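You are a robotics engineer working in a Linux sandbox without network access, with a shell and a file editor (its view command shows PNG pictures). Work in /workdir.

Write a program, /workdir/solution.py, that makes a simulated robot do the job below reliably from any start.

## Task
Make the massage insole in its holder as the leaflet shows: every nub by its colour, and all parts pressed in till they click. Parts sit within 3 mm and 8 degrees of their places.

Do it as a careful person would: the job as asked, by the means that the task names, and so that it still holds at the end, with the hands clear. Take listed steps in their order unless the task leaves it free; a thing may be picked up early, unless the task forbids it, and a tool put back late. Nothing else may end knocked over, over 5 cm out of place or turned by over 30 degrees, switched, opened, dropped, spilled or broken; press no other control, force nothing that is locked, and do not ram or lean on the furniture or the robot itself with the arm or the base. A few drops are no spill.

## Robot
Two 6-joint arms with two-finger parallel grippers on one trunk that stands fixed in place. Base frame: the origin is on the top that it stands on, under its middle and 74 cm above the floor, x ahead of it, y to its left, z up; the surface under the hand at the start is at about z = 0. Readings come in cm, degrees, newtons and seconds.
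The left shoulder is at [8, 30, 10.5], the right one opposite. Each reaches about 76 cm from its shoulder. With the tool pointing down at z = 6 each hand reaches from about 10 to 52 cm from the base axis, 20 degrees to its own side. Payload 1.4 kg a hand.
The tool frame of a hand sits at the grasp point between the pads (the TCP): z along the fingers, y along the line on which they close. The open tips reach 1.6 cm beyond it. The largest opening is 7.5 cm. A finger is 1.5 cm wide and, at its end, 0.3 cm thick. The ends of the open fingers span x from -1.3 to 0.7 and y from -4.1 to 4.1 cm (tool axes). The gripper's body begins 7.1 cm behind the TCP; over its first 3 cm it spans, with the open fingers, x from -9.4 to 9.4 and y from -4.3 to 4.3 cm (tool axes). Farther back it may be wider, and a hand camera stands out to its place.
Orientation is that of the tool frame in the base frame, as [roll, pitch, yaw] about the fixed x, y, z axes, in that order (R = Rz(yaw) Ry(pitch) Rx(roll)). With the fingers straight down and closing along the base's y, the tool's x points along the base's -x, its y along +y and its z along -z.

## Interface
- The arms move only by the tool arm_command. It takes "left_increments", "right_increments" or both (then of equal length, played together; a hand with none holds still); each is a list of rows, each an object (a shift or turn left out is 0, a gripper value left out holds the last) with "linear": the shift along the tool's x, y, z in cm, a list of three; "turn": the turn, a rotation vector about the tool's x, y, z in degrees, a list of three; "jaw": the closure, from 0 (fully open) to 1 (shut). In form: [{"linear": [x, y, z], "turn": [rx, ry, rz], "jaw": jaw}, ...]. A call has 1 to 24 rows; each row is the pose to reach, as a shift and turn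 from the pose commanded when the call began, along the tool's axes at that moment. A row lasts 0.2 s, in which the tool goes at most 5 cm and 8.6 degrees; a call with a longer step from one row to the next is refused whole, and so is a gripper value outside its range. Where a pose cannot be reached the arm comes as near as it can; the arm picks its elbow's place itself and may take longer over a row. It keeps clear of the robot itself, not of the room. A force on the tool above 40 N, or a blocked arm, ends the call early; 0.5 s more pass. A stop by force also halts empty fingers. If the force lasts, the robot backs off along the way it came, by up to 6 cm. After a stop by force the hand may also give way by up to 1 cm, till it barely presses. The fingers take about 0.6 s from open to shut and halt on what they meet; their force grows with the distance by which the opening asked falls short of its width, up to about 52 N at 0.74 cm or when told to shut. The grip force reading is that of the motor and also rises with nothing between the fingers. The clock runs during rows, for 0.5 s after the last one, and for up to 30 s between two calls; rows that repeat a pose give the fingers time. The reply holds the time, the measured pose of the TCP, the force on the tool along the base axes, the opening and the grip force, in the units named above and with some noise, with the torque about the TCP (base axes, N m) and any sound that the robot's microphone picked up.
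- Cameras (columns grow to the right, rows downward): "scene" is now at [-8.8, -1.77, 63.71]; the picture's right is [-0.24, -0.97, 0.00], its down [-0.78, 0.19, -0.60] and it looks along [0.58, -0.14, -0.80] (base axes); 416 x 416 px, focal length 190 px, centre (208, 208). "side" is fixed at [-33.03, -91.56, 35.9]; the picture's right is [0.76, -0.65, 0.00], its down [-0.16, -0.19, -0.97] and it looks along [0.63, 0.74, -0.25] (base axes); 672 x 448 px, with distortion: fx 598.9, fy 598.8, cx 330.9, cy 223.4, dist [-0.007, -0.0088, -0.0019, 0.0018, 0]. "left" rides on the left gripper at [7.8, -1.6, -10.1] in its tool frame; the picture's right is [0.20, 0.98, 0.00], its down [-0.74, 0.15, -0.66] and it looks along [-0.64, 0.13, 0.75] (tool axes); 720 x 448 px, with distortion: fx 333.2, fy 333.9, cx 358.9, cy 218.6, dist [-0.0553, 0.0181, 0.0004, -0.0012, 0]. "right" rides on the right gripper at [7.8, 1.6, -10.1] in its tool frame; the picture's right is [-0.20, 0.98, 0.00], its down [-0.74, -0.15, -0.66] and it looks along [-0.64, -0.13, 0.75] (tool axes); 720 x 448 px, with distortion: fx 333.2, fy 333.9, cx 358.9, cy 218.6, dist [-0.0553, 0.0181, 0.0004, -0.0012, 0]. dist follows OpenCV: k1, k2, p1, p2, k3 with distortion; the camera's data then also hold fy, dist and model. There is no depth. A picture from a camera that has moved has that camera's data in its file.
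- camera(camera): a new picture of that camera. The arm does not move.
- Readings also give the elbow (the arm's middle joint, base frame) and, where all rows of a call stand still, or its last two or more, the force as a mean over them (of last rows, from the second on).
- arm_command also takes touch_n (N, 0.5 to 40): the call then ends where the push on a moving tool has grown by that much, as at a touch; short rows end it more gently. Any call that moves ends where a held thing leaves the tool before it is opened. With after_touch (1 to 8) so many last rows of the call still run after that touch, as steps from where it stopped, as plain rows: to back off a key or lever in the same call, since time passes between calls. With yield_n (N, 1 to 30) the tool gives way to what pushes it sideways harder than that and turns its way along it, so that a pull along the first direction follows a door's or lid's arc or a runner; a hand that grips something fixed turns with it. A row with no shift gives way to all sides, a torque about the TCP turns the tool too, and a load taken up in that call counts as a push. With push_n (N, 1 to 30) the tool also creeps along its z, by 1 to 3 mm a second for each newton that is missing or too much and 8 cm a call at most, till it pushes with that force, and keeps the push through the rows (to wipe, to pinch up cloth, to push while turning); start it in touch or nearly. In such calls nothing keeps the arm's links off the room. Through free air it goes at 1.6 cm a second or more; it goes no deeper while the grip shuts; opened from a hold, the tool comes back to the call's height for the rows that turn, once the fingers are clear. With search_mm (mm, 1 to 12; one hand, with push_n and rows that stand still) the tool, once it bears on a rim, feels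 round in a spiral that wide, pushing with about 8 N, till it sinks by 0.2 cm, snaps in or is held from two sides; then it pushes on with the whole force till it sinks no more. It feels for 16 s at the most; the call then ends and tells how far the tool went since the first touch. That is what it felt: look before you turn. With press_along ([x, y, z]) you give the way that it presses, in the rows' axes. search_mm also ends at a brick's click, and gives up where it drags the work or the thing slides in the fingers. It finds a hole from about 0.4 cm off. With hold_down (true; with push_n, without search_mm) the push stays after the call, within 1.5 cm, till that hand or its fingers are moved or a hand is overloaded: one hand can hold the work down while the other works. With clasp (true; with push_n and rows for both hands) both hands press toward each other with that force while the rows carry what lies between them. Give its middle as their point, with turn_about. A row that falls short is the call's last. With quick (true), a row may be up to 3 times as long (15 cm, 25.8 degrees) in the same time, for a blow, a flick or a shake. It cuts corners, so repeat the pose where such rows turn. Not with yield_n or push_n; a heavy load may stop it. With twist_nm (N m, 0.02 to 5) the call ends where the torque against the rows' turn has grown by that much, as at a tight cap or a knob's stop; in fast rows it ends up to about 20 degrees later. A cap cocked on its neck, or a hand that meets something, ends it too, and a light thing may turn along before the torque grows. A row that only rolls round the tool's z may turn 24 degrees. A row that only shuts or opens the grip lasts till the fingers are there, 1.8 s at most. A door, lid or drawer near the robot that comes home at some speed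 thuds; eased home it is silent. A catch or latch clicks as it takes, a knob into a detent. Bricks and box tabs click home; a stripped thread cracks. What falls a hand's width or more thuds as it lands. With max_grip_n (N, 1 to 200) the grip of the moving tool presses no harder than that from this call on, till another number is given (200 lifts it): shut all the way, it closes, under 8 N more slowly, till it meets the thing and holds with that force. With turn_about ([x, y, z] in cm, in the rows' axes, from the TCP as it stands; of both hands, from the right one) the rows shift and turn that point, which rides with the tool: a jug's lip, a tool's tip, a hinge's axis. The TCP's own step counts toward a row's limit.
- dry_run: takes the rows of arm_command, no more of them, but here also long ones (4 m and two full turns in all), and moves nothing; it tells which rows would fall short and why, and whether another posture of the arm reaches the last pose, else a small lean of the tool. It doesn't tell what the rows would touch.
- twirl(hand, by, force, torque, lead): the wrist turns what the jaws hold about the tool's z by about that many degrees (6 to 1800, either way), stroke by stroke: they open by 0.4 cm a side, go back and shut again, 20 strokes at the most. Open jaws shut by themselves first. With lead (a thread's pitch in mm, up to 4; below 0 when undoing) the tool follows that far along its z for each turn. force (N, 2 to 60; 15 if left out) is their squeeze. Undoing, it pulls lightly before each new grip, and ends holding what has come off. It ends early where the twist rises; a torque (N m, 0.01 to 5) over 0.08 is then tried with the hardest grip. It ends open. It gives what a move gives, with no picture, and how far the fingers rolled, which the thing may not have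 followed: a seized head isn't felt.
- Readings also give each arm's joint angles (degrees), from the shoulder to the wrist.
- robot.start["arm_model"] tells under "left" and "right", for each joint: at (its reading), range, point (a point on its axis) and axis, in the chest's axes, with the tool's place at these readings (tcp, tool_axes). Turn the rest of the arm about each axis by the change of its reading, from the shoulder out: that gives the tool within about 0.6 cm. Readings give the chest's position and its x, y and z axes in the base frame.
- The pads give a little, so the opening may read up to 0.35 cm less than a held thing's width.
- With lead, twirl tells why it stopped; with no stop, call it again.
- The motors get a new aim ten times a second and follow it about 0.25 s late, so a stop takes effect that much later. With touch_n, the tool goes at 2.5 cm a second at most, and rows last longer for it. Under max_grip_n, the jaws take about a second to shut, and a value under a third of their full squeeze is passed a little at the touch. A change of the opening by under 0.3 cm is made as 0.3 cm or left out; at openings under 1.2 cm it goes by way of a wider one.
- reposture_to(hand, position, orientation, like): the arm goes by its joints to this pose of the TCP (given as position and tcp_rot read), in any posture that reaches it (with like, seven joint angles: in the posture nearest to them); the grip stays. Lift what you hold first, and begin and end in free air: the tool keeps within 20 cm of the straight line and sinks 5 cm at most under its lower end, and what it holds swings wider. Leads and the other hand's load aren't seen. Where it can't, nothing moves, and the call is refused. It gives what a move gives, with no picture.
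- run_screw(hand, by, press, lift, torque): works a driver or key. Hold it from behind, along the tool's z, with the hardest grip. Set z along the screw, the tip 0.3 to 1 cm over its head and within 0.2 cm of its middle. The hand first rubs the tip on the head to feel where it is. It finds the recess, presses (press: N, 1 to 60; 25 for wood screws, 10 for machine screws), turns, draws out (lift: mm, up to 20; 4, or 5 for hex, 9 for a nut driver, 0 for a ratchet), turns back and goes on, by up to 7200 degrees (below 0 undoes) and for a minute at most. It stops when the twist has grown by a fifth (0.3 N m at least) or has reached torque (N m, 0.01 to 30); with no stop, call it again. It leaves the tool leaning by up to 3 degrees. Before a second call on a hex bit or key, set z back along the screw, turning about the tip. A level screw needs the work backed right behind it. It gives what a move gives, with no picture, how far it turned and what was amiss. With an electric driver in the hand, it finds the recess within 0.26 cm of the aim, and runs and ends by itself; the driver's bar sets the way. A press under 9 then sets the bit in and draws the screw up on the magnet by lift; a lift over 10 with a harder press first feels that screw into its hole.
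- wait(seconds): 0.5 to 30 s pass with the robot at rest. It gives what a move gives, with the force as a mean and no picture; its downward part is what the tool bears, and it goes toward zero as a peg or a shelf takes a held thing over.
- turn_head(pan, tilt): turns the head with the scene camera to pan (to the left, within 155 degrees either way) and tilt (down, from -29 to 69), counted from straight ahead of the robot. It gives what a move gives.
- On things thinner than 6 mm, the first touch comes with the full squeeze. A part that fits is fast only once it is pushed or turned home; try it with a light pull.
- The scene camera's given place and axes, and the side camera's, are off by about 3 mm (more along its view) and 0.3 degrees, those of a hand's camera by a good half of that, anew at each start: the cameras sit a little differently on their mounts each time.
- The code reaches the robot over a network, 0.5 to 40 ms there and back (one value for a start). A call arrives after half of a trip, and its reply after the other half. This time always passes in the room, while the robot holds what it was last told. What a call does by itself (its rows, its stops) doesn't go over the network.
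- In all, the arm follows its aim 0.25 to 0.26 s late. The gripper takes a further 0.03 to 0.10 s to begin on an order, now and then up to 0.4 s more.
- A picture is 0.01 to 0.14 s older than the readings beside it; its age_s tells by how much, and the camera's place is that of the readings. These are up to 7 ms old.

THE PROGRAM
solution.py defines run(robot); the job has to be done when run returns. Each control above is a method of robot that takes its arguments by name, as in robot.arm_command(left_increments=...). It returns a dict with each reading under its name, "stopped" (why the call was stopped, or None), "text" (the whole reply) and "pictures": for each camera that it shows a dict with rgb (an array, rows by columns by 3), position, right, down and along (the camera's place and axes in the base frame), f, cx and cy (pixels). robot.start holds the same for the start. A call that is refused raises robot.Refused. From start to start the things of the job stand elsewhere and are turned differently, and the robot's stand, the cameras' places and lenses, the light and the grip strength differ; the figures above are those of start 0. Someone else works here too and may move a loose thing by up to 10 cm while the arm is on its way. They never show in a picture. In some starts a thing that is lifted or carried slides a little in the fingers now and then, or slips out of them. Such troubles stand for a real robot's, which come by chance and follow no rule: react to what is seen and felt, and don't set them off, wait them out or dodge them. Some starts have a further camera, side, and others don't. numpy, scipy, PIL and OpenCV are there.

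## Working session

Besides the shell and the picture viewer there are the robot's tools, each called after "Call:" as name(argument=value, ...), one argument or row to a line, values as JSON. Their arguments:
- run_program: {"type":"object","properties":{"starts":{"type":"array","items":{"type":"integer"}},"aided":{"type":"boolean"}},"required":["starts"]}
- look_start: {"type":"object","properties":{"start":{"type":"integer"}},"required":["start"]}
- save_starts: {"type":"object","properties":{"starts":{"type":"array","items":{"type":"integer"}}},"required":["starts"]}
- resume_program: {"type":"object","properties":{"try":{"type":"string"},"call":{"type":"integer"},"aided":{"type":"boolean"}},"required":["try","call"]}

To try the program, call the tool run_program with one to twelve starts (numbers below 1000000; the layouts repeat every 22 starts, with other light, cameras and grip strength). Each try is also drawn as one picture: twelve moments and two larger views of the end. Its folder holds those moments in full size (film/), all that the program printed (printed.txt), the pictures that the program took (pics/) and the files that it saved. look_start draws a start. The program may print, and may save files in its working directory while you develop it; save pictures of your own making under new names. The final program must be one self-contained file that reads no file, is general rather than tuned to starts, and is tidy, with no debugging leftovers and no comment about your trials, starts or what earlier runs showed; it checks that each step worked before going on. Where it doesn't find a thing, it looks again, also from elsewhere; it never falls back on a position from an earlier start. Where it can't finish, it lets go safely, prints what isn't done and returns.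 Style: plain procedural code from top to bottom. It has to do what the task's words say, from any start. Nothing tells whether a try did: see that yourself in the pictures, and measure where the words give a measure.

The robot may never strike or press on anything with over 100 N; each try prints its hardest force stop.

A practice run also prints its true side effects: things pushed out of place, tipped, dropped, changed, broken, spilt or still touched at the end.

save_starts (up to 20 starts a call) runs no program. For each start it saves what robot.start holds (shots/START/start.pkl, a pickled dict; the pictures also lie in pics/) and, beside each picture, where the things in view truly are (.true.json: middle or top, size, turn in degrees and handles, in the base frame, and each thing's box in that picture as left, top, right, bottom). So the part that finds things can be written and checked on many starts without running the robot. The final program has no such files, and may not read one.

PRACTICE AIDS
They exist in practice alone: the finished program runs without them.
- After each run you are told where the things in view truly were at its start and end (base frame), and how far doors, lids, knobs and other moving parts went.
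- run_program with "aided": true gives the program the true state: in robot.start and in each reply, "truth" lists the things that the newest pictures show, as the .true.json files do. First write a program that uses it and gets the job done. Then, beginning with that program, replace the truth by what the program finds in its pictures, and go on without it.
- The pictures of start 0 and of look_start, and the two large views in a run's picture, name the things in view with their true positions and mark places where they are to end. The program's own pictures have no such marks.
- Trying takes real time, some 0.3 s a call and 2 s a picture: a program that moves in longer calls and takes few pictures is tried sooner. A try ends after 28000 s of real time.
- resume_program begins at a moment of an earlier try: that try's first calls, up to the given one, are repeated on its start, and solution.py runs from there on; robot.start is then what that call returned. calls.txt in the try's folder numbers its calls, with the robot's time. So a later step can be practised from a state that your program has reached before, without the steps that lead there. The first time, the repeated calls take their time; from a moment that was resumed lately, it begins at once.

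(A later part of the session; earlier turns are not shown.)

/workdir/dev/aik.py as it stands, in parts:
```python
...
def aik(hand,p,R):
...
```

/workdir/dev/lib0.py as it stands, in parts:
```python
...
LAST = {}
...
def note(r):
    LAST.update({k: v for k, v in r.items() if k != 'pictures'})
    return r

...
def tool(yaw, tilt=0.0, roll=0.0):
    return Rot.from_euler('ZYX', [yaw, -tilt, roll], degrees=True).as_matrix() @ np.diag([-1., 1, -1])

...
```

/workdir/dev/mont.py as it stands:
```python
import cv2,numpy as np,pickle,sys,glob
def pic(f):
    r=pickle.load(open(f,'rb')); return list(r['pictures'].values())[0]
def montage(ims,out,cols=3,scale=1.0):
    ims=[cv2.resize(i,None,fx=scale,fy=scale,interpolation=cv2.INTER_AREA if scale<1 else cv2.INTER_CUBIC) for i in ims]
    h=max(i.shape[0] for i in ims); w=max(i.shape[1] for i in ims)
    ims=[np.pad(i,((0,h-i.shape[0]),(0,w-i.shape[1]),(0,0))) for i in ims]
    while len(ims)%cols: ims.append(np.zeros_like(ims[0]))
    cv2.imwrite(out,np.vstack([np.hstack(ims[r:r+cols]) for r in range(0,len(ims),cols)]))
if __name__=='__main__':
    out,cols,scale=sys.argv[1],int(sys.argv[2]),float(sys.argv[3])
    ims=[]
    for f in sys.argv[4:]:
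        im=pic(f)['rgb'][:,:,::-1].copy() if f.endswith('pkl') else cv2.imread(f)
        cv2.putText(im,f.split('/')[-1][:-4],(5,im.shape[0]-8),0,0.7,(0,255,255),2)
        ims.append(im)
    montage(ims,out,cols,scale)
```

View /workdir/tmp/a.png

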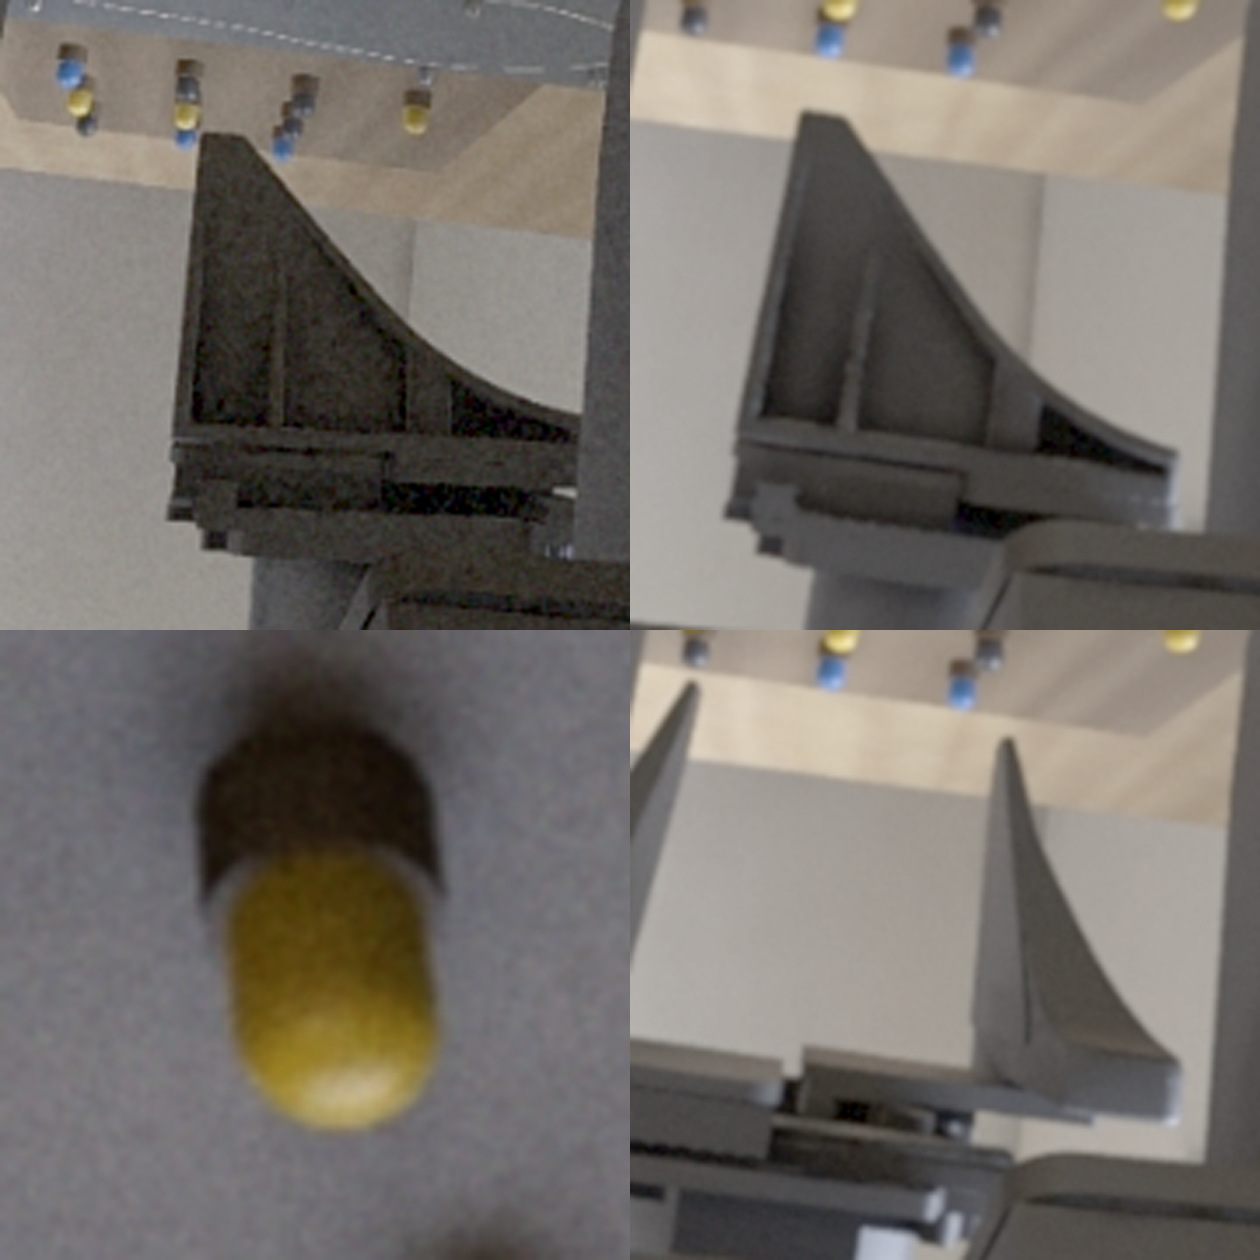

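```bash
cd /workdir/dev; cat > cam.py <<'EOF'
import numpy as np, cv2, pickle, glob
from scipy.spatial.transform import Rotation as Rot
def load(f):
    r=pickle.load(open(f,'rb')); p=list(r['pictures'].values())[0]; return r,p
def axes(p):
    M=np.array([p['right'],p['down'],p['along']]).T
    u,_,v=np.linalg.svd(M); return u@v
def KD(p):
    return np.array([[p['f'],0,p['cx']],[0,p.get('fy',p['f']),p['cy']],[0,0,1]]),np.array(p.get('dist',np.zeros(5)),float)
def proj(p,X,R=None,t=None):
    R=axes(p) if R is None else R; t=p['position'] if t is None else t
    c=(np.asarray(X,float)-t)@R
    x,y=c[...,0]/c[...,2],c[...,1]/c[...,2]
    k1,k2,p1,p2,k3=p.get('dist',np.zeros(5)); r2=x*x+y*y; g=1+k1*r2+k2*r2*r2
    return np.stack([p['f']*(x*g+2*p1*x*y+p2*(r2+2*x*x))+p['cx'],p.get('fy',p['f'])*(y*g+p1*(r2+2*y*y)+2*p2*x*y)+p['cy']],-1)
def rays(p,uv):
    K,D=KD(p); n=cv2.undistortPoints(np.asarray(uv,float).reshape(-1,1,2),K,D).reshape(-1,2)
    return np.c_[n,np.ones(len(n))]
def onplane(p,uv,z,R=None,t=None):
    R=axes(p) if R is None else R; t=p['position'] if t is None else t
    d=rays(p,uv)@R.T
    return t+d*((z-t[2])/d[:,2])[:,None]
def bird(p,o,yaw,z,xr,yr,ppc,R=None,t=None,img=None):
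    xs=np.arange(xr[0],xr[1],1/ppc); ys=np.arange(yr[0],yr[1],1/ppc)
    gx,gy=np.meshgrid(xs,ys); c,s=np.cos(np.radians(yaw)),np.sin(np.radians(yaw))
    X=np.stack([o[0]+c*gx-s*gy,o[1]+s*gx+c*gy,np.full_like(gx,z)],-1)
    uv=proj(p,X,R,t).astype(np.float32)
    return cv2.remap(p['rgb'] if img is None else img,uv[...,0],uv[...,1],cv2.INTER_CUBIC)
EOF
cat > m1.py <<'EOF'
from cam import *
from mont import montage
ims=[]
for f in sorted(glob.glob('../runs/004_start*/foot_*.pkl')):
    r,p=load(f); T={t['name']:t for t in r['truth']}['moulded footbed']
    b=bird(p,T['centre'],T['yaw']+90,2.5,(-16,16),(-8,8),12)[::-1,:,::-1].copy()
    cv2.drawMarker(b,(192,96),(0,0,255)); ims.append(b)
montage(ims,'../tmp/a.png',4)
EOF
python3 m1.py
```

```text
(no output)
```

View /workdir/tmp/a.png

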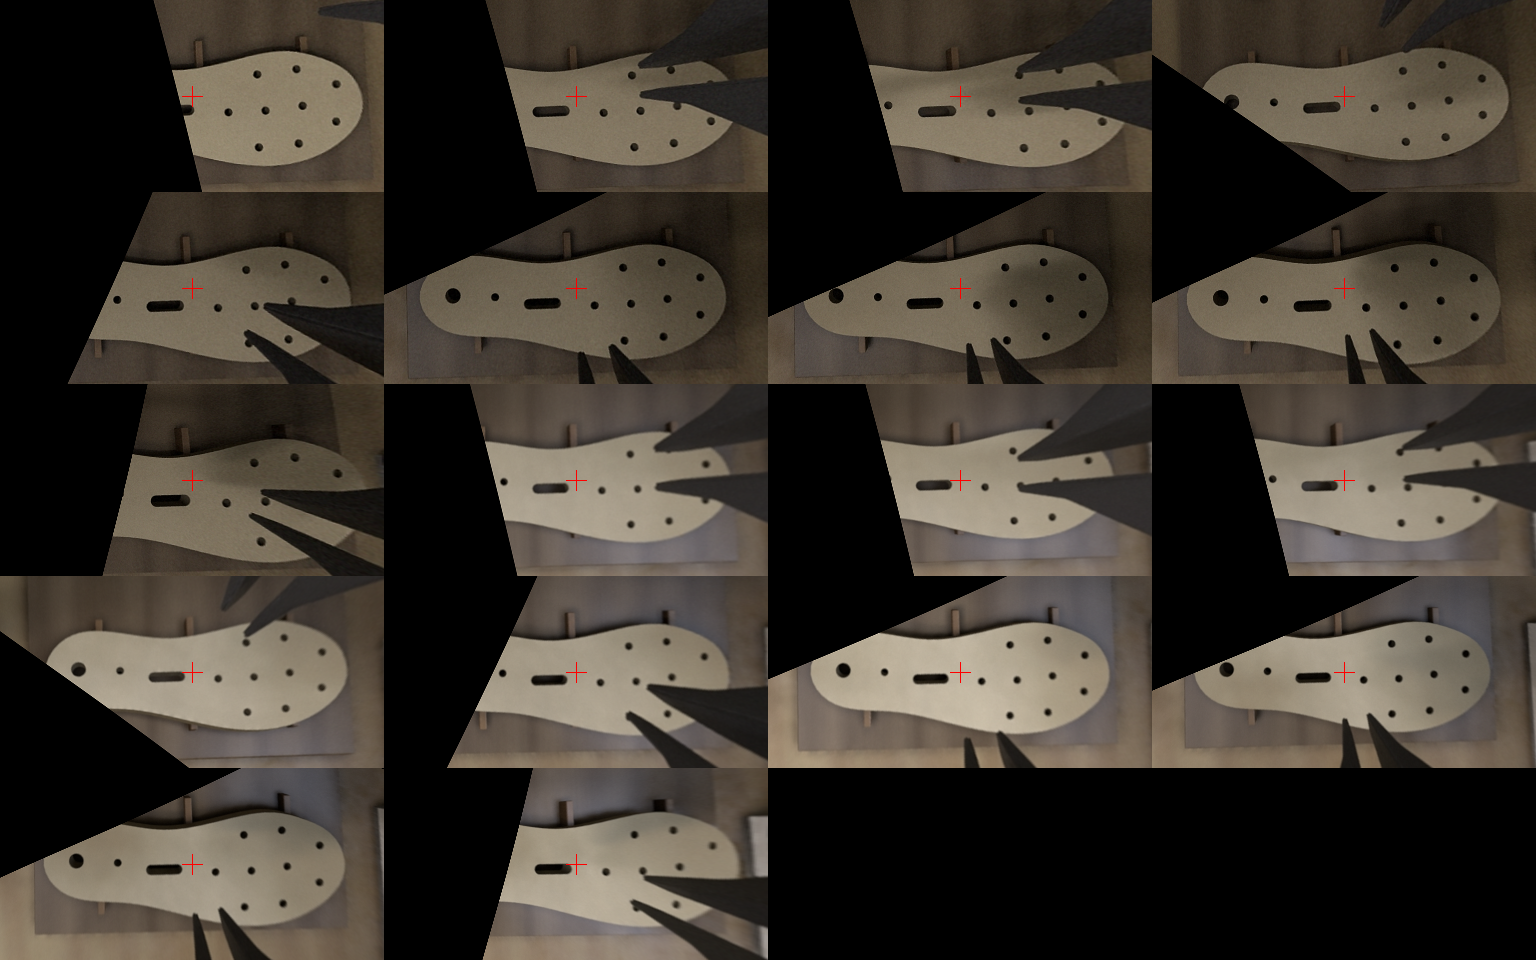

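```bash
cd /workdir/dev; cat > m2.py <<'EOF'
from cam import *
from mont import montage
from scipy.optimize import least_squares
H=np.array([(-9.75,.17),(-6.33,0),(-2.5,-.58),(1.75,-.75),(4.75,-.67),(7.67,-.33),(4.17,2.25),(7.25,2.67),(10.33,1.42),(10.33,-1.58),(7.33,-3.33),(4.17,-3.58)])
V=[]
def Rz(a): return Rot.from_euler('z',a,degrees=True).as_matrix()
def blobs(p,R,t,ppc=25):
    b=bird(p,(0,0),0,0,(-16,16),(-8,8),ppc,R,t).astype(np.float32).mean(2)
    b=cv2.GaussianBlur(b,(0,0),1.0)
    bg=cv2.morphologyEx(b,cv2.MORPH_CLOSE,cv2.getStructuringElement(cv2.MORPH_ELLIPSE,(41,41)))
    m=(b<0.7*bg).astype(np.uint8)
    n,l,s,c=cv2.connectedComponentsWithStats(m)
    out=[]
    for i in range(1,n):
        a=s[i,4]/ppc**2; w,h=s[i,2:4]/ppc
        ring=cv2.dilate((l==i).astype(np.uint8),np.ones((11,11)))-cv2.dilate((l==i).astype(np.uint8),np.ones((7,7)))
        v=b[ring>0]
        if 0.2<a<3.2 and a>0.65*w*h and v.min()>0.85*np.median(v) and v.mean()>0.6*np.percentile(b,90): out.append((c[i,0]/ppc-16,c[i,1]/ppc-8,a,w,h))
    return np.array(out)
for f in sorted(glob.glob('../runs/004_start*/foot_*.pkl')):
    r,p=load(f); T={t['name']:t for t in r['truth']}['moulded footbed']
    Ro=Rz(T['yaw']+90); o=np.array([*T['centre'][:2],2.5])
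    R=Ro.T@axes(p); t=Ro.T@(p['position']-o)
    V.append(dict(f=f,p=p,r=r,R0=R,t0=t,R=R,t=t,Ro=Ro,o=o))
for it in range(3):
    for v in V:
        B=blobs(v['p'],v['R'],v['t'])
        best=None
        for dx in (np.arange(-1.5,1.6,.25) if it==0 else [0]):
            for dy in (np.arange(-1.5,1.6,.25) if it==0 else [0]):
                d=np.linalg.norm(B[:,None,:2]-H[None]-[dx,dy],axis=2); sc=np.minimum(d.min(1),.8).sum()
                if best is None or sc<best[0]: best=(sc,d)
        d=best[1]; ok=d.min(1)<.8; v['id']=d.argmin(1)[ok]; v['B']=B[ok]
        v['uv']=proj(v['p'],np.c_[B[ok,:2],np.zeros(ok.sum())],v['R'],v['t'])
    def unpack(x,i): 
        a=x[24+6*i:30+6*i]; return Rot.from_rotvec(a[:3]).as_matrix()@V[i]['R0'],V[i]['t0']+a[3:]
    def res(x):
        h=x[:24].reshape(12,2); e=[(h-H).ravel()*.05]
        for i,v in enumerate(V):
            R,t=unpack(x,i)
            e.append((proj(v['p'],np.c_[h[v['id']],np.zeros(len(v['id']))],R,t)-v['uv']).ravel()); e.append(x[24+6*i:30+6*i]*[1,1,1,.03,.03,.03])
        return np.concatenate(e)
    s=least_squares(res,np.r_[H.ravel(),np.zeros(6*len(V))],loss='soft_l1',f_scale=.3)
    H=s.x[:24].reshape(12,2)
    for i,v in enumerate(V): v['R'],v['t']=unpack(s.x,i)
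    print(np.sqrt(np.mean(s.fun**2)),[len(v['id']) for v in V])
print(H.round(3))
for k in range(12): print(k,np.mean([v['B'][v['id']==k][0,2:] for v in V if k in v['id']],0).round(2),end=';')
st=[]
for v in V:
    b=bird(v['p'],(0,0),0,0,(-16,16),(-8,8),40,v['R'],v['t']).astype(np.float32).mean(2)
    m=np.ones((448,720,3),np.uint8)*255; cv2.fillPoly(m,[np.array([(330,150),(395,150),(500,330),(560,448),(170,448),(220,330)])],(0,0,0))
    ok=bird(v['p'],(0,0),0,0,(-16,16),(-8,8),40,v['R'],v['t'],m)[...,0]>250
    b/=np.median(b[280:400,700:900][ok[280:400,700:900]]); b[~ok]=np.nan
    if len(v['id'])>=8: st.append(b)
M=np.nanmedian(st,0); np.save('footmean.npy',M); pickle.dump((H,V),open('footba.pkl','wb'))
cv2.imwrite('../tmp/a.png',np.nan_to_num(M[::-1]*200).clip(0,255).astype(np.uint8))
EOF
python3 m2.py 2>&1 | grep -v Warn
```

```text
  M=np.nanmedian(st,0); np.save('footmean.npy',M); pickle.dump((H,V),open('footba.pkl','wb'))
0.0339115555637379 [9, 6, 5, 11, 8, 12, 5, 8, 5, 8, 4, 5, 11, 9, 12, 11, 12, 7]
0.0342948186019428 [9, 6, 5, 11, 8, 12, 5, 9, 5, 8, 5, 5, 11, 9, 12, 11, 12, 7]
0.033354297556193735 [9, 6, 5, 11, 8, 12, 5, 9, 5, 8, 4, 5, 11, 9, 12, 11, 12, 7]
[[-9.883  0.384]
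 [-6.411  0.261]
 [-2.526 -0.267]
 [ 1.749 -0.428]
 [ 4.728 -0.297]
 [ 7.7    0.075]
 [ 4.143  2.624]
 [ 7.312  3.033]
 [10.435  1.812]
 [10.322 -1.191]
 [ 7.293 -2.939]
 [ 4.122 -3.244]]
0 [1.26 1.26 1.27];1 [0.35 0.67 0.67];2 [2.49 3.05 0.95];3 [0.34 0.66 0.66];4 [0.35 0.66 0.67];5 [0.34 0.66 0.65];6 [0.35 0.66 0.67];7 [0.34 0.66 0.66];8 [0.34 0.66 0.67];9 [0.34 0.66 0.66];10 [0.34 0.65 0.67];11 [0.34 0.66 0.66];
```

View /workdir/tmp/a.png

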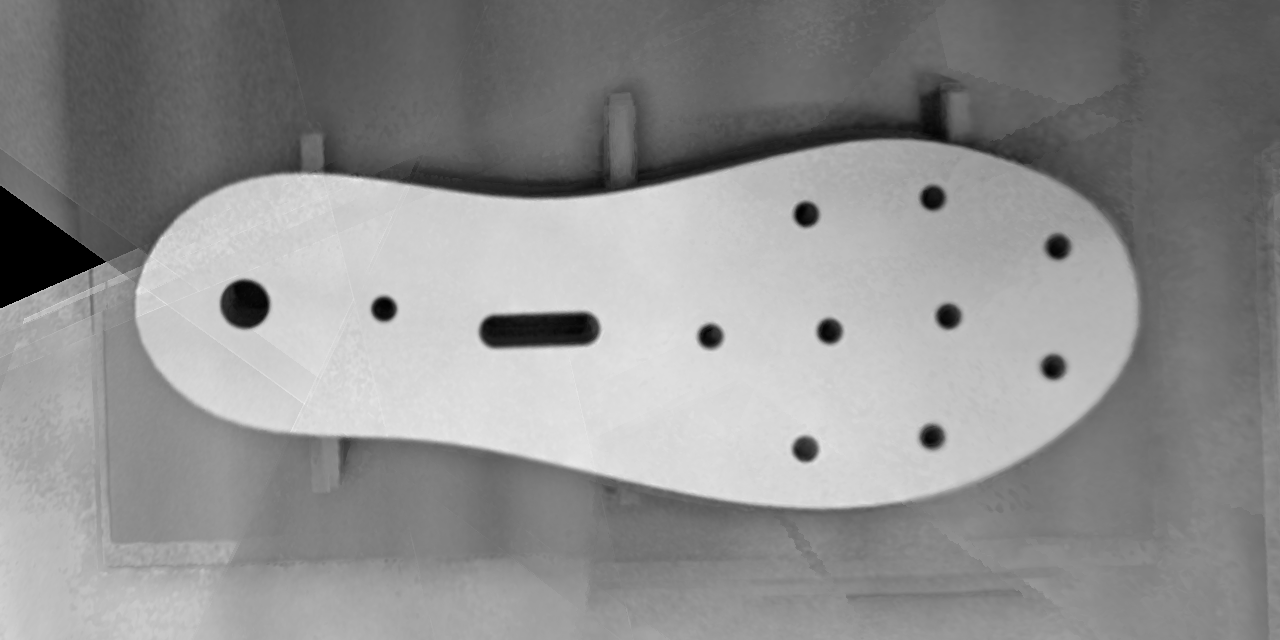

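```bash
cd /workdir/dev; cat > m3.py <<'EOF'
from cam import *
from scipy.interpolate import CubicSpline
from scipy.ndimage import map_coordinates, gaussian_filter1d
M=np.nan_to_num(np.load('footmean.npy'),nan=0.5); H,V=pickle.load(open('footba.pkl','rb'))
m=(cv2.GaussianBlur(M,(0,0),1)>0.76).astype(np.uint8); m=cv2.morphologyEx(m,cv2.MORPH_OPEN,np.ones((15,15)))
cs,_=cv2.findContours(m,cv2.RETR_LIST,cv2.CHAIN_APPROX_NONE)
def refine(c,sm):
    c=gaussian_filter1d(c[:,0].astype(float),sm,axis=0,mode='wrap')
    for it in range(3):
        tg=np.roll(c,-2,0)-np.roll(c,2,0); n=np.c_[tg[:,1],-tg[:,0]]; n/=np.linalg.norm(n,axis=1)[:,None]
        s=np.arange(-6,6.01,.25); P=c[:,None]+n[:,None]*s[None,:,None]
        v=map_coordinates(M,[P[...,1],P[...,0]],order=3); g=np.abs(np.gradient(v,axis=1)); g=np.maximum(g-g.max(1,keepdims=True)*.5,0)
        off=(g*s).sum(1)/g.sum(1); c=c+n*gaussian_filter1d(off,sm,mode='wrap')[:,None]
    return c/40-[16,8]
cs=sorted(cs,key=cv2.contourArea,reverse=True)
out=refine(cs[0],6)
slot=[refine(c,2) for c in cs[1:] if abs(c[:,0,0].mean()-540)<10 and abs(c[:,0,1].mean()-309)<10][0]
e=np.linalg.svd(slot-slot.mean(0))[2][0]; e*=np.sign(e[0]); a=np.arctan2(e[1],e[0]); print('slot angle',np.degrees(a))
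R2=np.array([[np.cos(a),-np.sin(a)],[np.sin(a),np.cos(a)]])
o=out@R2; lo,hi=o.min(0),o.max(0); print(hi-lo); sc=25.3/(hi-lo)[0]; c=(lo+hi)/2; print(sc,(hi-lo)*sc)
o=(o-c)*sc; H2=(H@R2-c)*sc; print(H2.round(2)); sl=(slot@R2-c)*sc; print(sl.min(0),sl.max(0))
for c_ in cs[1:]:
    if 40<len(c_)<200:
        q=refine(c_,2); print(((q.mean(0)@R2-c)*sc).round(2),(np.linalg.norm(q-q.mean(0),axis=1).mean()*2*sc).round(3),end=';')
if cv2.contourArea(o.astype(np.float32),True)<0: o=o[::-1]
o=np.roll(o,-o[:,0].argmax(),0); s=np.r_[0,np.cumsum(np.linalg.norm(np.diff(np.r_[o,o[:1]],axis=0),axis=1))]
for N in (20,24,28):
    k=np.linspace(0,s[-1],N+1); 
    B=CubicSpline(k,np.r_[np.eye(N),np.eye(N)[:1]],bc_type='periodic')(s[:-1]); C=np.linalg.lstsq(B,o,rcond=None)[0]
    print(N,np.abs(B@C-o).max())
print(C.round(2).tolist())
np.savez('footmodel.npz',C=C,H=H2)
for v in V:
    if len(v['id'])<8: continue
    R3=np.eye(3); R3[:2,:2]=R2
    R=R3.T@v['R']; t=(R3.T@v['t']-[*c,0])*sc
    Rw=v['Ro']@R; tw=v['Ro']@t+v['o']; p=v['p']
    dR=Rw@axes(p).T; tcp=np.array(v['r']['left_position']) if 'left_position' in v['r'] else p['position']+axes(p)@[0,-.64,12.85]
    print(v['f'][-22:],Rot.from_matrix(dR).as_rotvec(degrees=True).round(2),(tw-p['position']).round(2),(tw+dR@(tcp-p['position'])-tcp).round(2))
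EOF
python3 m3.py
```

```text
slot angle 1.741886895422713
[25.07237922  9.19634611]
1.0090785474260993 [25.3         9.27983558]
[[-9.88  0.97]
 [-6.38  0.74]
 [-2.48  0.08]
 [ 1.83 -0.21]
 [ 4.84 -0.17]
 [ 7.85  0.12]
 [ 4.34  2.8 ]
 [ 7.55  3.11]
 [10.66  1.78]
 [10.45 -1.24]
 [ 7.35 -2.91]
 [ 4.14 -3.12]]
[-3.99061963 -0.33998326] [-0.95284786  0.50649934]
[-9.88  0.96] 1.235;[ 4.49 -7.76] 1.002;[10.67  1.79] 0.62;[7.55 3.12] 0.613;[10.46 -1.24] 0.615;[7.85 0.12] 0.624;[4.35 2.8 ] 0.622;[ 7.35 -2.91] 0.613;[ 4.85 -0.17] 0.625;[-6.38  0.73] 0.625;[ 4.14 -3.12] 0.644;[ 1.84 -0.21] 0.61;[-11.79  -5.59] 0.394;20 0.29427858447553135
24 0.2567971073375048
28 0.28288028352339367
[[12.67, 0.35], [11.95, 2.22], [10.66, 3.41], [8.89, 4.12], [7.39, 4.5], [5.23, 4.59], [3.15, 4.17], [1.04, 3.75], [-1.07, 3.43], [-3.22, 3.47], [-5.33, 3.81], [-7.44, 4.15], [-9.59, 4.13], [-11.48, 3.21], [-12.59, 1.41], [-12.13, -0.62], [-10.45, -1.92], [-8.38, -2.38], [-6.24, -2.53], [-4.12, -2.84], [-2.03, -3.34], [0.04, -3.89], [2.13, -4.36], [4.26, -4.62], [6.39, -4.53], [8.47, -4.04], [10.38, -3.07], [11.97, -1.68]]
tart0/foot_left_00.pkl [ 2.38  1.41 -2.24] [-0.12  0.48  0.1 ] [-0.3   0.57 -0.03]
tart0/foot_left_03.pkl [ 3.11  1.06 -2.63] [-0.43  0.3  -0.61] [-0.28  0.52 -0.35]
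tart0/foot_left_04.pkl [ 3.19  0.49 -2.15] [0.39 0.62 0.09] [ 0.16  0.87 -0.2 ]
tart0/foot_left_05.pkl [ 2.5   0.29 -2.07] [0.87 0.42 0.25] [ 0.56  0.77 -0.09]
tart0/foot_left_07.pkl [ 2.82  0.06 -2.26] [0.74 0.57 0.07] [ 0.36  0.85 -0.39]
tart3/foot_left_00.pkl [ 1.85  0.06 -1.45] [-0.39  0.18  0.18] [-0.36  0.3   0.22]
tart3/foot_left_03.pkl [ 2.03  0.18 -1.76] [-0.56 -0.13 -0.1 ] [-0.38  0.02  0.13]
tart3/foot_left_04.pkl [ 1.93  0.17 -1.2 ] [-0.07  0.29  0.46] [-0.18  0.45  0.3 ]
tart3/foot_left_05.pkl [ 1.81  0.08 -1.32] [0.22 0.18 0.65] [0.04 0.43 0.42]
tart3/foot_left_06.pkl [ 1.87  0.06 -1.49] [0.33 0.22 0.66] [0.13 0.48 0.42]
tart3/foot_left_07.pkl [ 1.8   0.31 -1.57] [0.26 0.28 0.5 ] [-0.04  0.45  0.19]
```

```bash
cd /workdir/dev; cat > ex3.py <<'EOF'

def run(robot):
    note(robot.start)
    rng = np.random.default_rng(0)
    log = []
    for hand, p, R in (('right', np.array([30., -20, 9]), tool(20, 20)), ('right', np.array([38., 6, 8]), tool(50, 30)), ('left', np.array([30., 30, 9]), tool(-10, 10))):
        r = note(robot.reposture_to(hand=hand, position=p.tolist(), orientation=Rot.from_matrix(R).as_euler('xyz', degrees=True).tolist(), like=LAST[hand + '_joint angles']))
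        log.append((hand, 'rep', p, R, dict(LAST)))
        p0, R0 = p, R
        for k in range(50):
            if k % 10 == 9:
                note(robot.wait(seconds=1.5)); log.append((hand, 'wait', p, R, dict(LAST))); continue
            if k < 25:
                pn = p0 + rng.normal(0, .8, 3); Rn = Rot.from_rotvec(rng.normal(0, 1.5, 3), degrees=True).as_matrix() @ R0
            else:
                if k % 12 == 1: dv, dw = rng.normal(0, .12, 3), rng.normal(0, .2, 3)
                pn = p + dv; Rn = Rot.from_rotvec(dw, degrees=True).as_matrix() @ R
            d = R.T @ (pn - p); w = Rot.from_matrix(R.T @ Rn).as_rotvec(degrees=True)
            rows = [{'linear': (d * s).tolist(), 'turn': (w * s).tolist()} for s in (.5, 1)]
            note(robot.arm_command(**{hand + '_increments': rows}))
            p, R = pn, Rn
            log.append((hand, 'move', p, R, dict(LAST)))
    pickle.dump((log, robot.start['arm_model']), open('steps.pkl', 'wb'))
EOF
cat lib0.py ex3.py > ../solution.py
```

```text
(no output)
```

Call:
run_program(
  starts=[3],
  aided=true,
)

```text
start 3: the program ran to its end; ended at 162 s after 153 calls; force stops 0; side effects: none; picture: runs/005_start3/film.png
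truly, at the start (base frame, cm): insole holder middle [30.6, 5.7, 1.5], turned -91.0 degrees; moulded footbed middle [31.9, 25.9, 2.1], turned -92.0 degrees; heel cushion middle [25.3, 38.9, 1.9], turned -92.0 degrees; arch support middle [37.3, 38.5, 2.1], turned -92.0 degrees; black massage nub middle [27.7, -13.5, 2.1], turned -91.0 degrees; yellow massage nub middle [39.7, -13.7, 2.1], turned -91.0 degrees; blue massage nub middle [21.7, -13.4, 2.1], turned -91.0 degrees; black massage nub middle [33.5, -19.6, 2.1], turned -91.0 degrees; yellow massage nub middle [27.5, -19.5, 2.1], turned -91.0 degrees; yellow massage nub middle [21.5, -19.4, 2.1], turned -91.0 degrees; blue massage nub middle [33.4, -25.6, 2.1], turned -91.0 degrees; blue massage nub middle [27.4, -25.5, 2.1], turned -91.0 degrees; black massage nub middle [21.4, -25.4, 2.1], turned -91.0 degrees; black massage nub middle [33.7, -13.6, 2.1], turned -91.0 degrees; footbed board middle [32.1, 31.7, 0.9], turned -92.0 degrees; nub board middle [30.5, -21.1, 0.9], turned -91.0 degrees
truly, at the end (base frame, cm): insole holder middle [30.6, 5.7, 1.5], turned -91.0 degrees; moulded footbed middle [31.9, 25.9, 2.1], turned -92.0 degrees; heel cushion middle [25.3, 38.9, 1.9], turned -92.0 degrees; arch support middle [37.3, 38.5, 2.1], turned -92.0 degrees; black massage nub middle [27.7, -13.5, 2.1], turned -91.0 degrees; yellow massage nub middle [39.7, -13.7, 2.1], turned -91.0 degrees; blue massage nub middle [21.7, -13.4, 2.1], turned -91.0 degrees; black massage nub middle [33.5, -19.6, 2.1], turned -91.0 degrees; yellow massage nub middle [27.5, -19.5, 2.1], turned -91.0 degrees; yellow massage nub middle [21.5, -19.4, 2.1], turned -91.0 degrees; blue massage nub middle [33.4, -25.6, 2.1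], turned -91.0 degrees; blue massage nub middle [27.4, -25.5, 2.1], turned -91.0 degrees; black massage nub middle [21.4, -25.4, 2.1], turned -91.0 degrees; black massage nub middle [33.7, -13.6, 2.1], turned -91.0 degrees; footbed board middle [32.1, 31.7, 0.9], turned -92.0 degrees; massage insole leaflet middle [59.3, 8.1, 13.3], turned -91.0 degrees
```

```bash
cd /workdir/dev; cat > plot.py <<'EOF'
import numpy as np, cv2
def panel(series,w=800,h=200,title='',lim=None):
    im=np.full((h,w,3),255,np.uint8)
    allv=np.concatenate([s for s in series]); lo,hi=(allv.min(),allv.max()) if lim is None else lim
    cols=[(200,0,0),(0,0,220),(0,150,0),(0,0,0),(200,0,200)]
    for s,c in zip(series,cols):
        x=np.linspace(5,w-5,len(s)); y=h-8-(np.array(s)-lo)/(hi-lo+1e-9)*(h-16)
        P=np.c_[x,y].astype(np.int32); cv2.polylines(im,[P],False,c,1,cv2.LINE_AA)
        for q in P: cv2.circle(im,tuple(int(v) for v in q),2,c,-1)
    if lo<0<hi: y=int(h-8+lo/(hi-lo)*(h-16)); cv2.line(im,(0,y),(w,y),(180,180,180))
    cv2.putText(im,'%s [%.2f, %.2f]'%(title,lo,hi),(5,14),0,.45,(0,0,0)); cv2.rectangle(im,(0,0),(w-1,h-1),(0,0,0))
    return im
EOF
cat > a3.py <<'EOF'
import pickle,numpy as np,cv2
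from aik import *
from plot import panel
from scipy.spatial.transform import Rotation as Rot
log,AM=pickle.load(open('../runs/005_start3/steps.pkl','rb'))
cols=[]
for s in range(3):
    L=log[s*51:(s+1)*51]; hand=L[0][0]
    qc=np.array([aik(hand,l[2],l[3])[0] for l in L])
    qm=np.array([aik(hand,l[4][hand+'_position'],Rot.from_euler('xyz',l[4][hand+'_tcp_rot'],degrees=True).as_matrix())[0] for l in L])
    cols.append(np.vstack([panel([qc[:,j]-qc[0,j],qm[:,j]-qc[0,j],qc[:,j]-qm[:,j]],530,190,'%s j%d'%(hand,j)) for j in range(6)]))
    print(L[0][4]['time'],L[1][4]['time'],L[2][4]['time'])
cv2.imwrite('../tmp/a.png',np.hstack(cols))
EOF
python3 a3.py
```

```text
1.4 2.4 3.3
55.0 55.9 56.9
108.9 109.9 110.8
```

View /workdir/tmp/a.png

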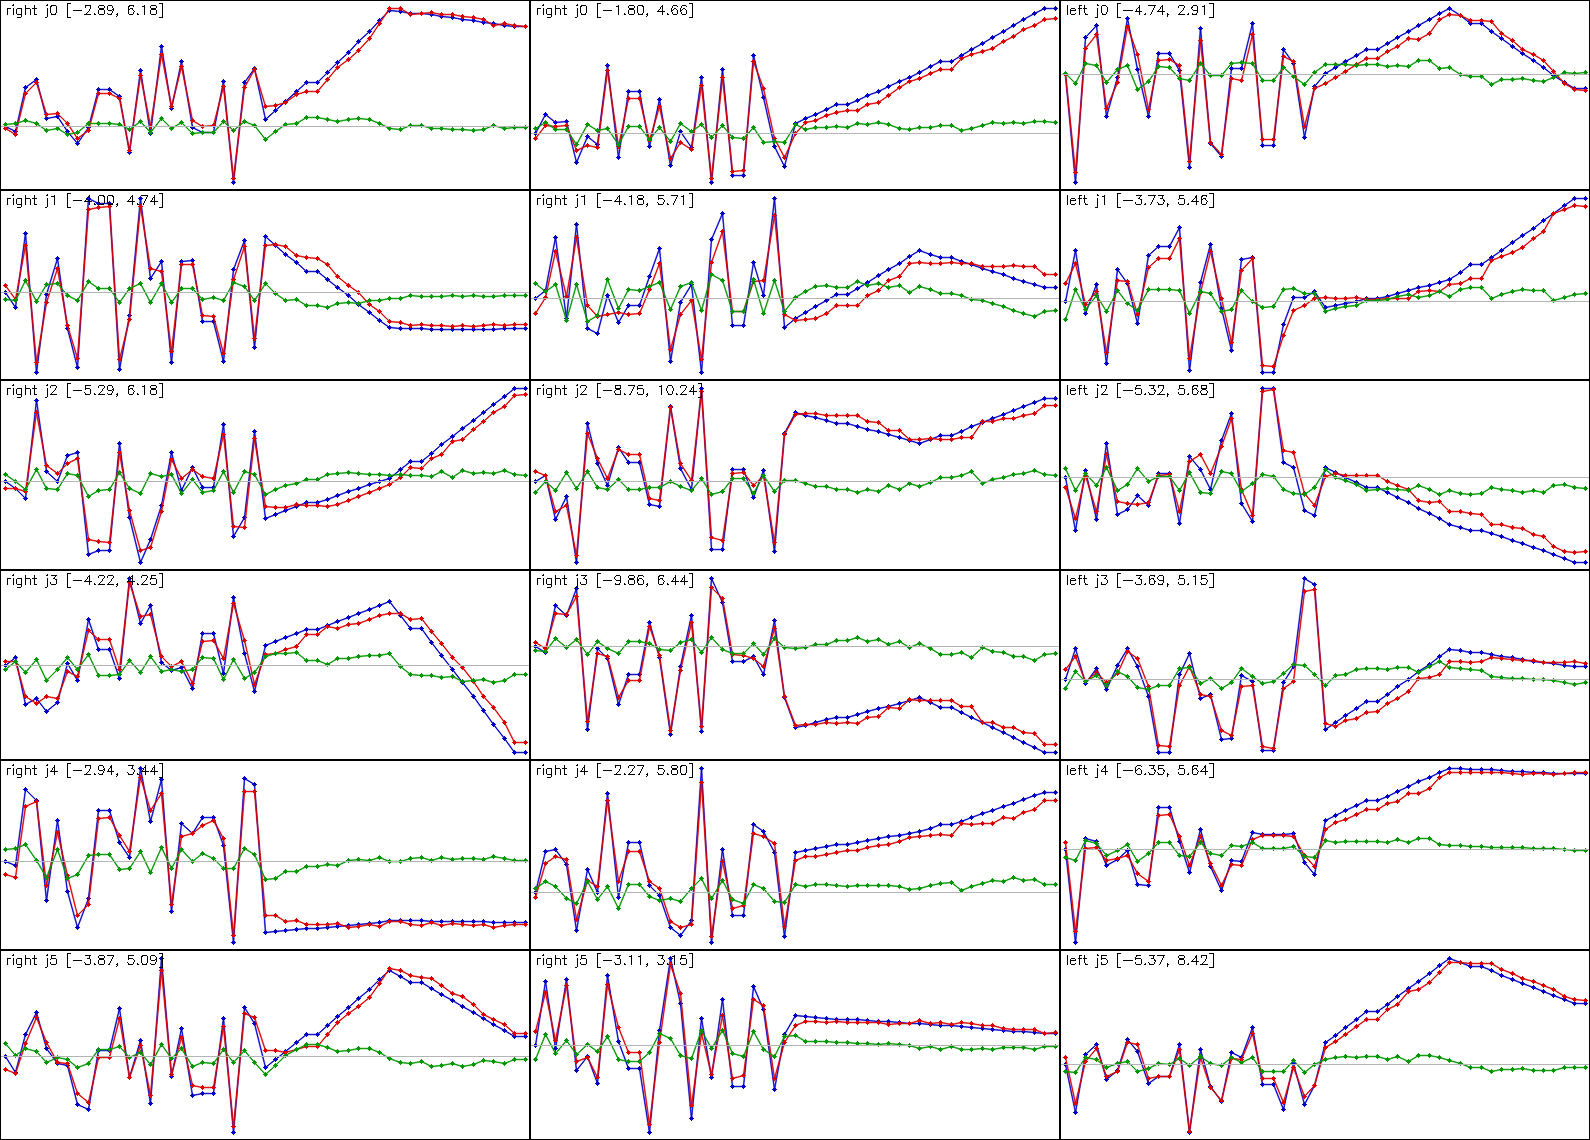

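```bash
cd /workdir/dev; cat > a4.py <<'EOF'
import pickle,numpy as np,cv2
from aik import *
from scipy.spatial.transform import Rotation as Rot
np.set_printoptions(linewidth=200,precision=2,suppress=True)
log,AM=pickle.load(open('../runs/005_start3/steps.pkl','rb'))
ims=[]
for s in range(3):
    L=log[s*51:(s+1)*51]; hand=L[0][0]
    qc=np.array([aik(hand,l[2],l[3])[0] for l in L])
    qm=np.array([aik(hand,l[4][hand+'_position'],Rot.from_euler('xyz',l[4][hand+'_tcp_rot'],degrees=True).as_matrix())[0] for l in L])
    qr=np.array([np.delete(l[4][hand+'_joint angles'],2) for l in L])
    print('reading-aik',(qr-qm).mean(0),(qr-qm).std(0))
    want=qc[1:]-qm[:-1]; lag=qc[1:]-qm[1:]; moved=np.diff(qm,axis=0)
    row=[]
    for j in range(6):
        im=np.full((260,260,3),255,np.uint8); cv2.line(im,(130,0),(130,260),(200,200,200)); cv2.line(im,(0,130),(260,130),(200,200,200))
        for g in (-1,-.5,.5,1): cv2.line(im,(0,int(130-g*100)),(260,int(130-g*100)),(230,230,230)); cv2.line(im,(int(130+g*60),0),(int(130+g*60),260),(230,230,230))
        for k in range(len(want)):
            cv2.circle(im,(int(130+np.clip(want[k,j],-2.1,2.1)*60),int(130-lag[k,j]*100)),2,(255,0,0) if k<25 else (0,0,255),-1)
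        cv2.rectangle(im,(0,0),(259,259),(0,0,0)); row.append(im)
        b=np.abs(want[:,j])>.9
        print(j,'+',lag[b&(want[:,j]>0),j].mean().round(2),lag[b&(want[:,j]>0),j].std().round(2),'-',lag[b&(want[:,j]<0),j].mean().round(2),lag[b&(want[:,j]<0),j].std().round(2),end=' | ')
    print()
    ims.append(np.hstack(row))
    print('wait creep',[np.round(np.array(L[k][4][hand+'_position'])-L[k-1][4][hand+'_position'],2).tolist() for k in range(10,51,10)])
cv2.imwrite('../tmp/a.png',np.vstack(ims))
EOF
python3 a4.py
```

```text
reading-aik [ 0.01 -0.05 -0.07  0.11 -0.01  0.  ] [0.05 0.05 0.06 0.05 0.05 0.05]
0 + 0.26 0.1 - -0.3 0.17 | 1 + 0.4 0.13 - -0.47 0.13 | 2 + 0.53 0.13 - -0.68 0.18 | 3 + 0.39 0.1 - -0.54 0.18 | 4 + 0.46 0.11 - -0.41 0.16 | 5 + 0.38 0.12 - -0.35 0.27 | 
wait creep [[0.01, 0.01, 0.0], [0.04, -0.04, 0.08], [0.0, 0.0, 0.01], [-0.02, 0.0, -0.01], [0.0, -0.01, -0.01]]
reading-aik [-0.   -0.08  0.03  0.05  0.01  0.  ] [0.03 0.04 0.07 0.06 0.05 0.04]
0 + 0.3 0.07 - -0.29 0.1 | 1 + 0.81 0.23 - -0.89 0.23 | 2 + 0.59 0.41 - -0.84 0.29 | 3 + 0.56 0.2 - -0.57 0.33 | 4 + 0.48 0.11 - -0.38 0.17 | 5 + 0.38 0.12 - -0.35 0.13 | 
wait creep [[0.0, 0.01, -0.01], [0.01, -0.01, -0.02], [-0.02, 0.02, 0.01], [0.0, 0.01, 0.0], [-0.02, 0.01, -0.01]]
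reading-aik [-0.   -0.04 -0.07  0.12 -0.01 -0.  ] [0.04 0.04 0.04 0.05 0.05 0.05]
0 + 0.36 0.13 - -0.35 0.17 | 1 + 0.52 0.19 - -0.5 0.09 | 2 + 0.36 0.17 - -0.79 0.19 | 3 + 0.54 0.2 - -0.31 0.13 | 4 + 0.54 0.13 - -0.48 0.17 | 5 + 0.47 0.14 - -0.36 0.24 | 
wait creep [[-0.01, -0.02, -0.01], [0.01, -0.01, -0.01], [0.01, 0.0, 0.01], [0.01, 0.0, 0.01], [0.02, 0.01, 0.01]]
```

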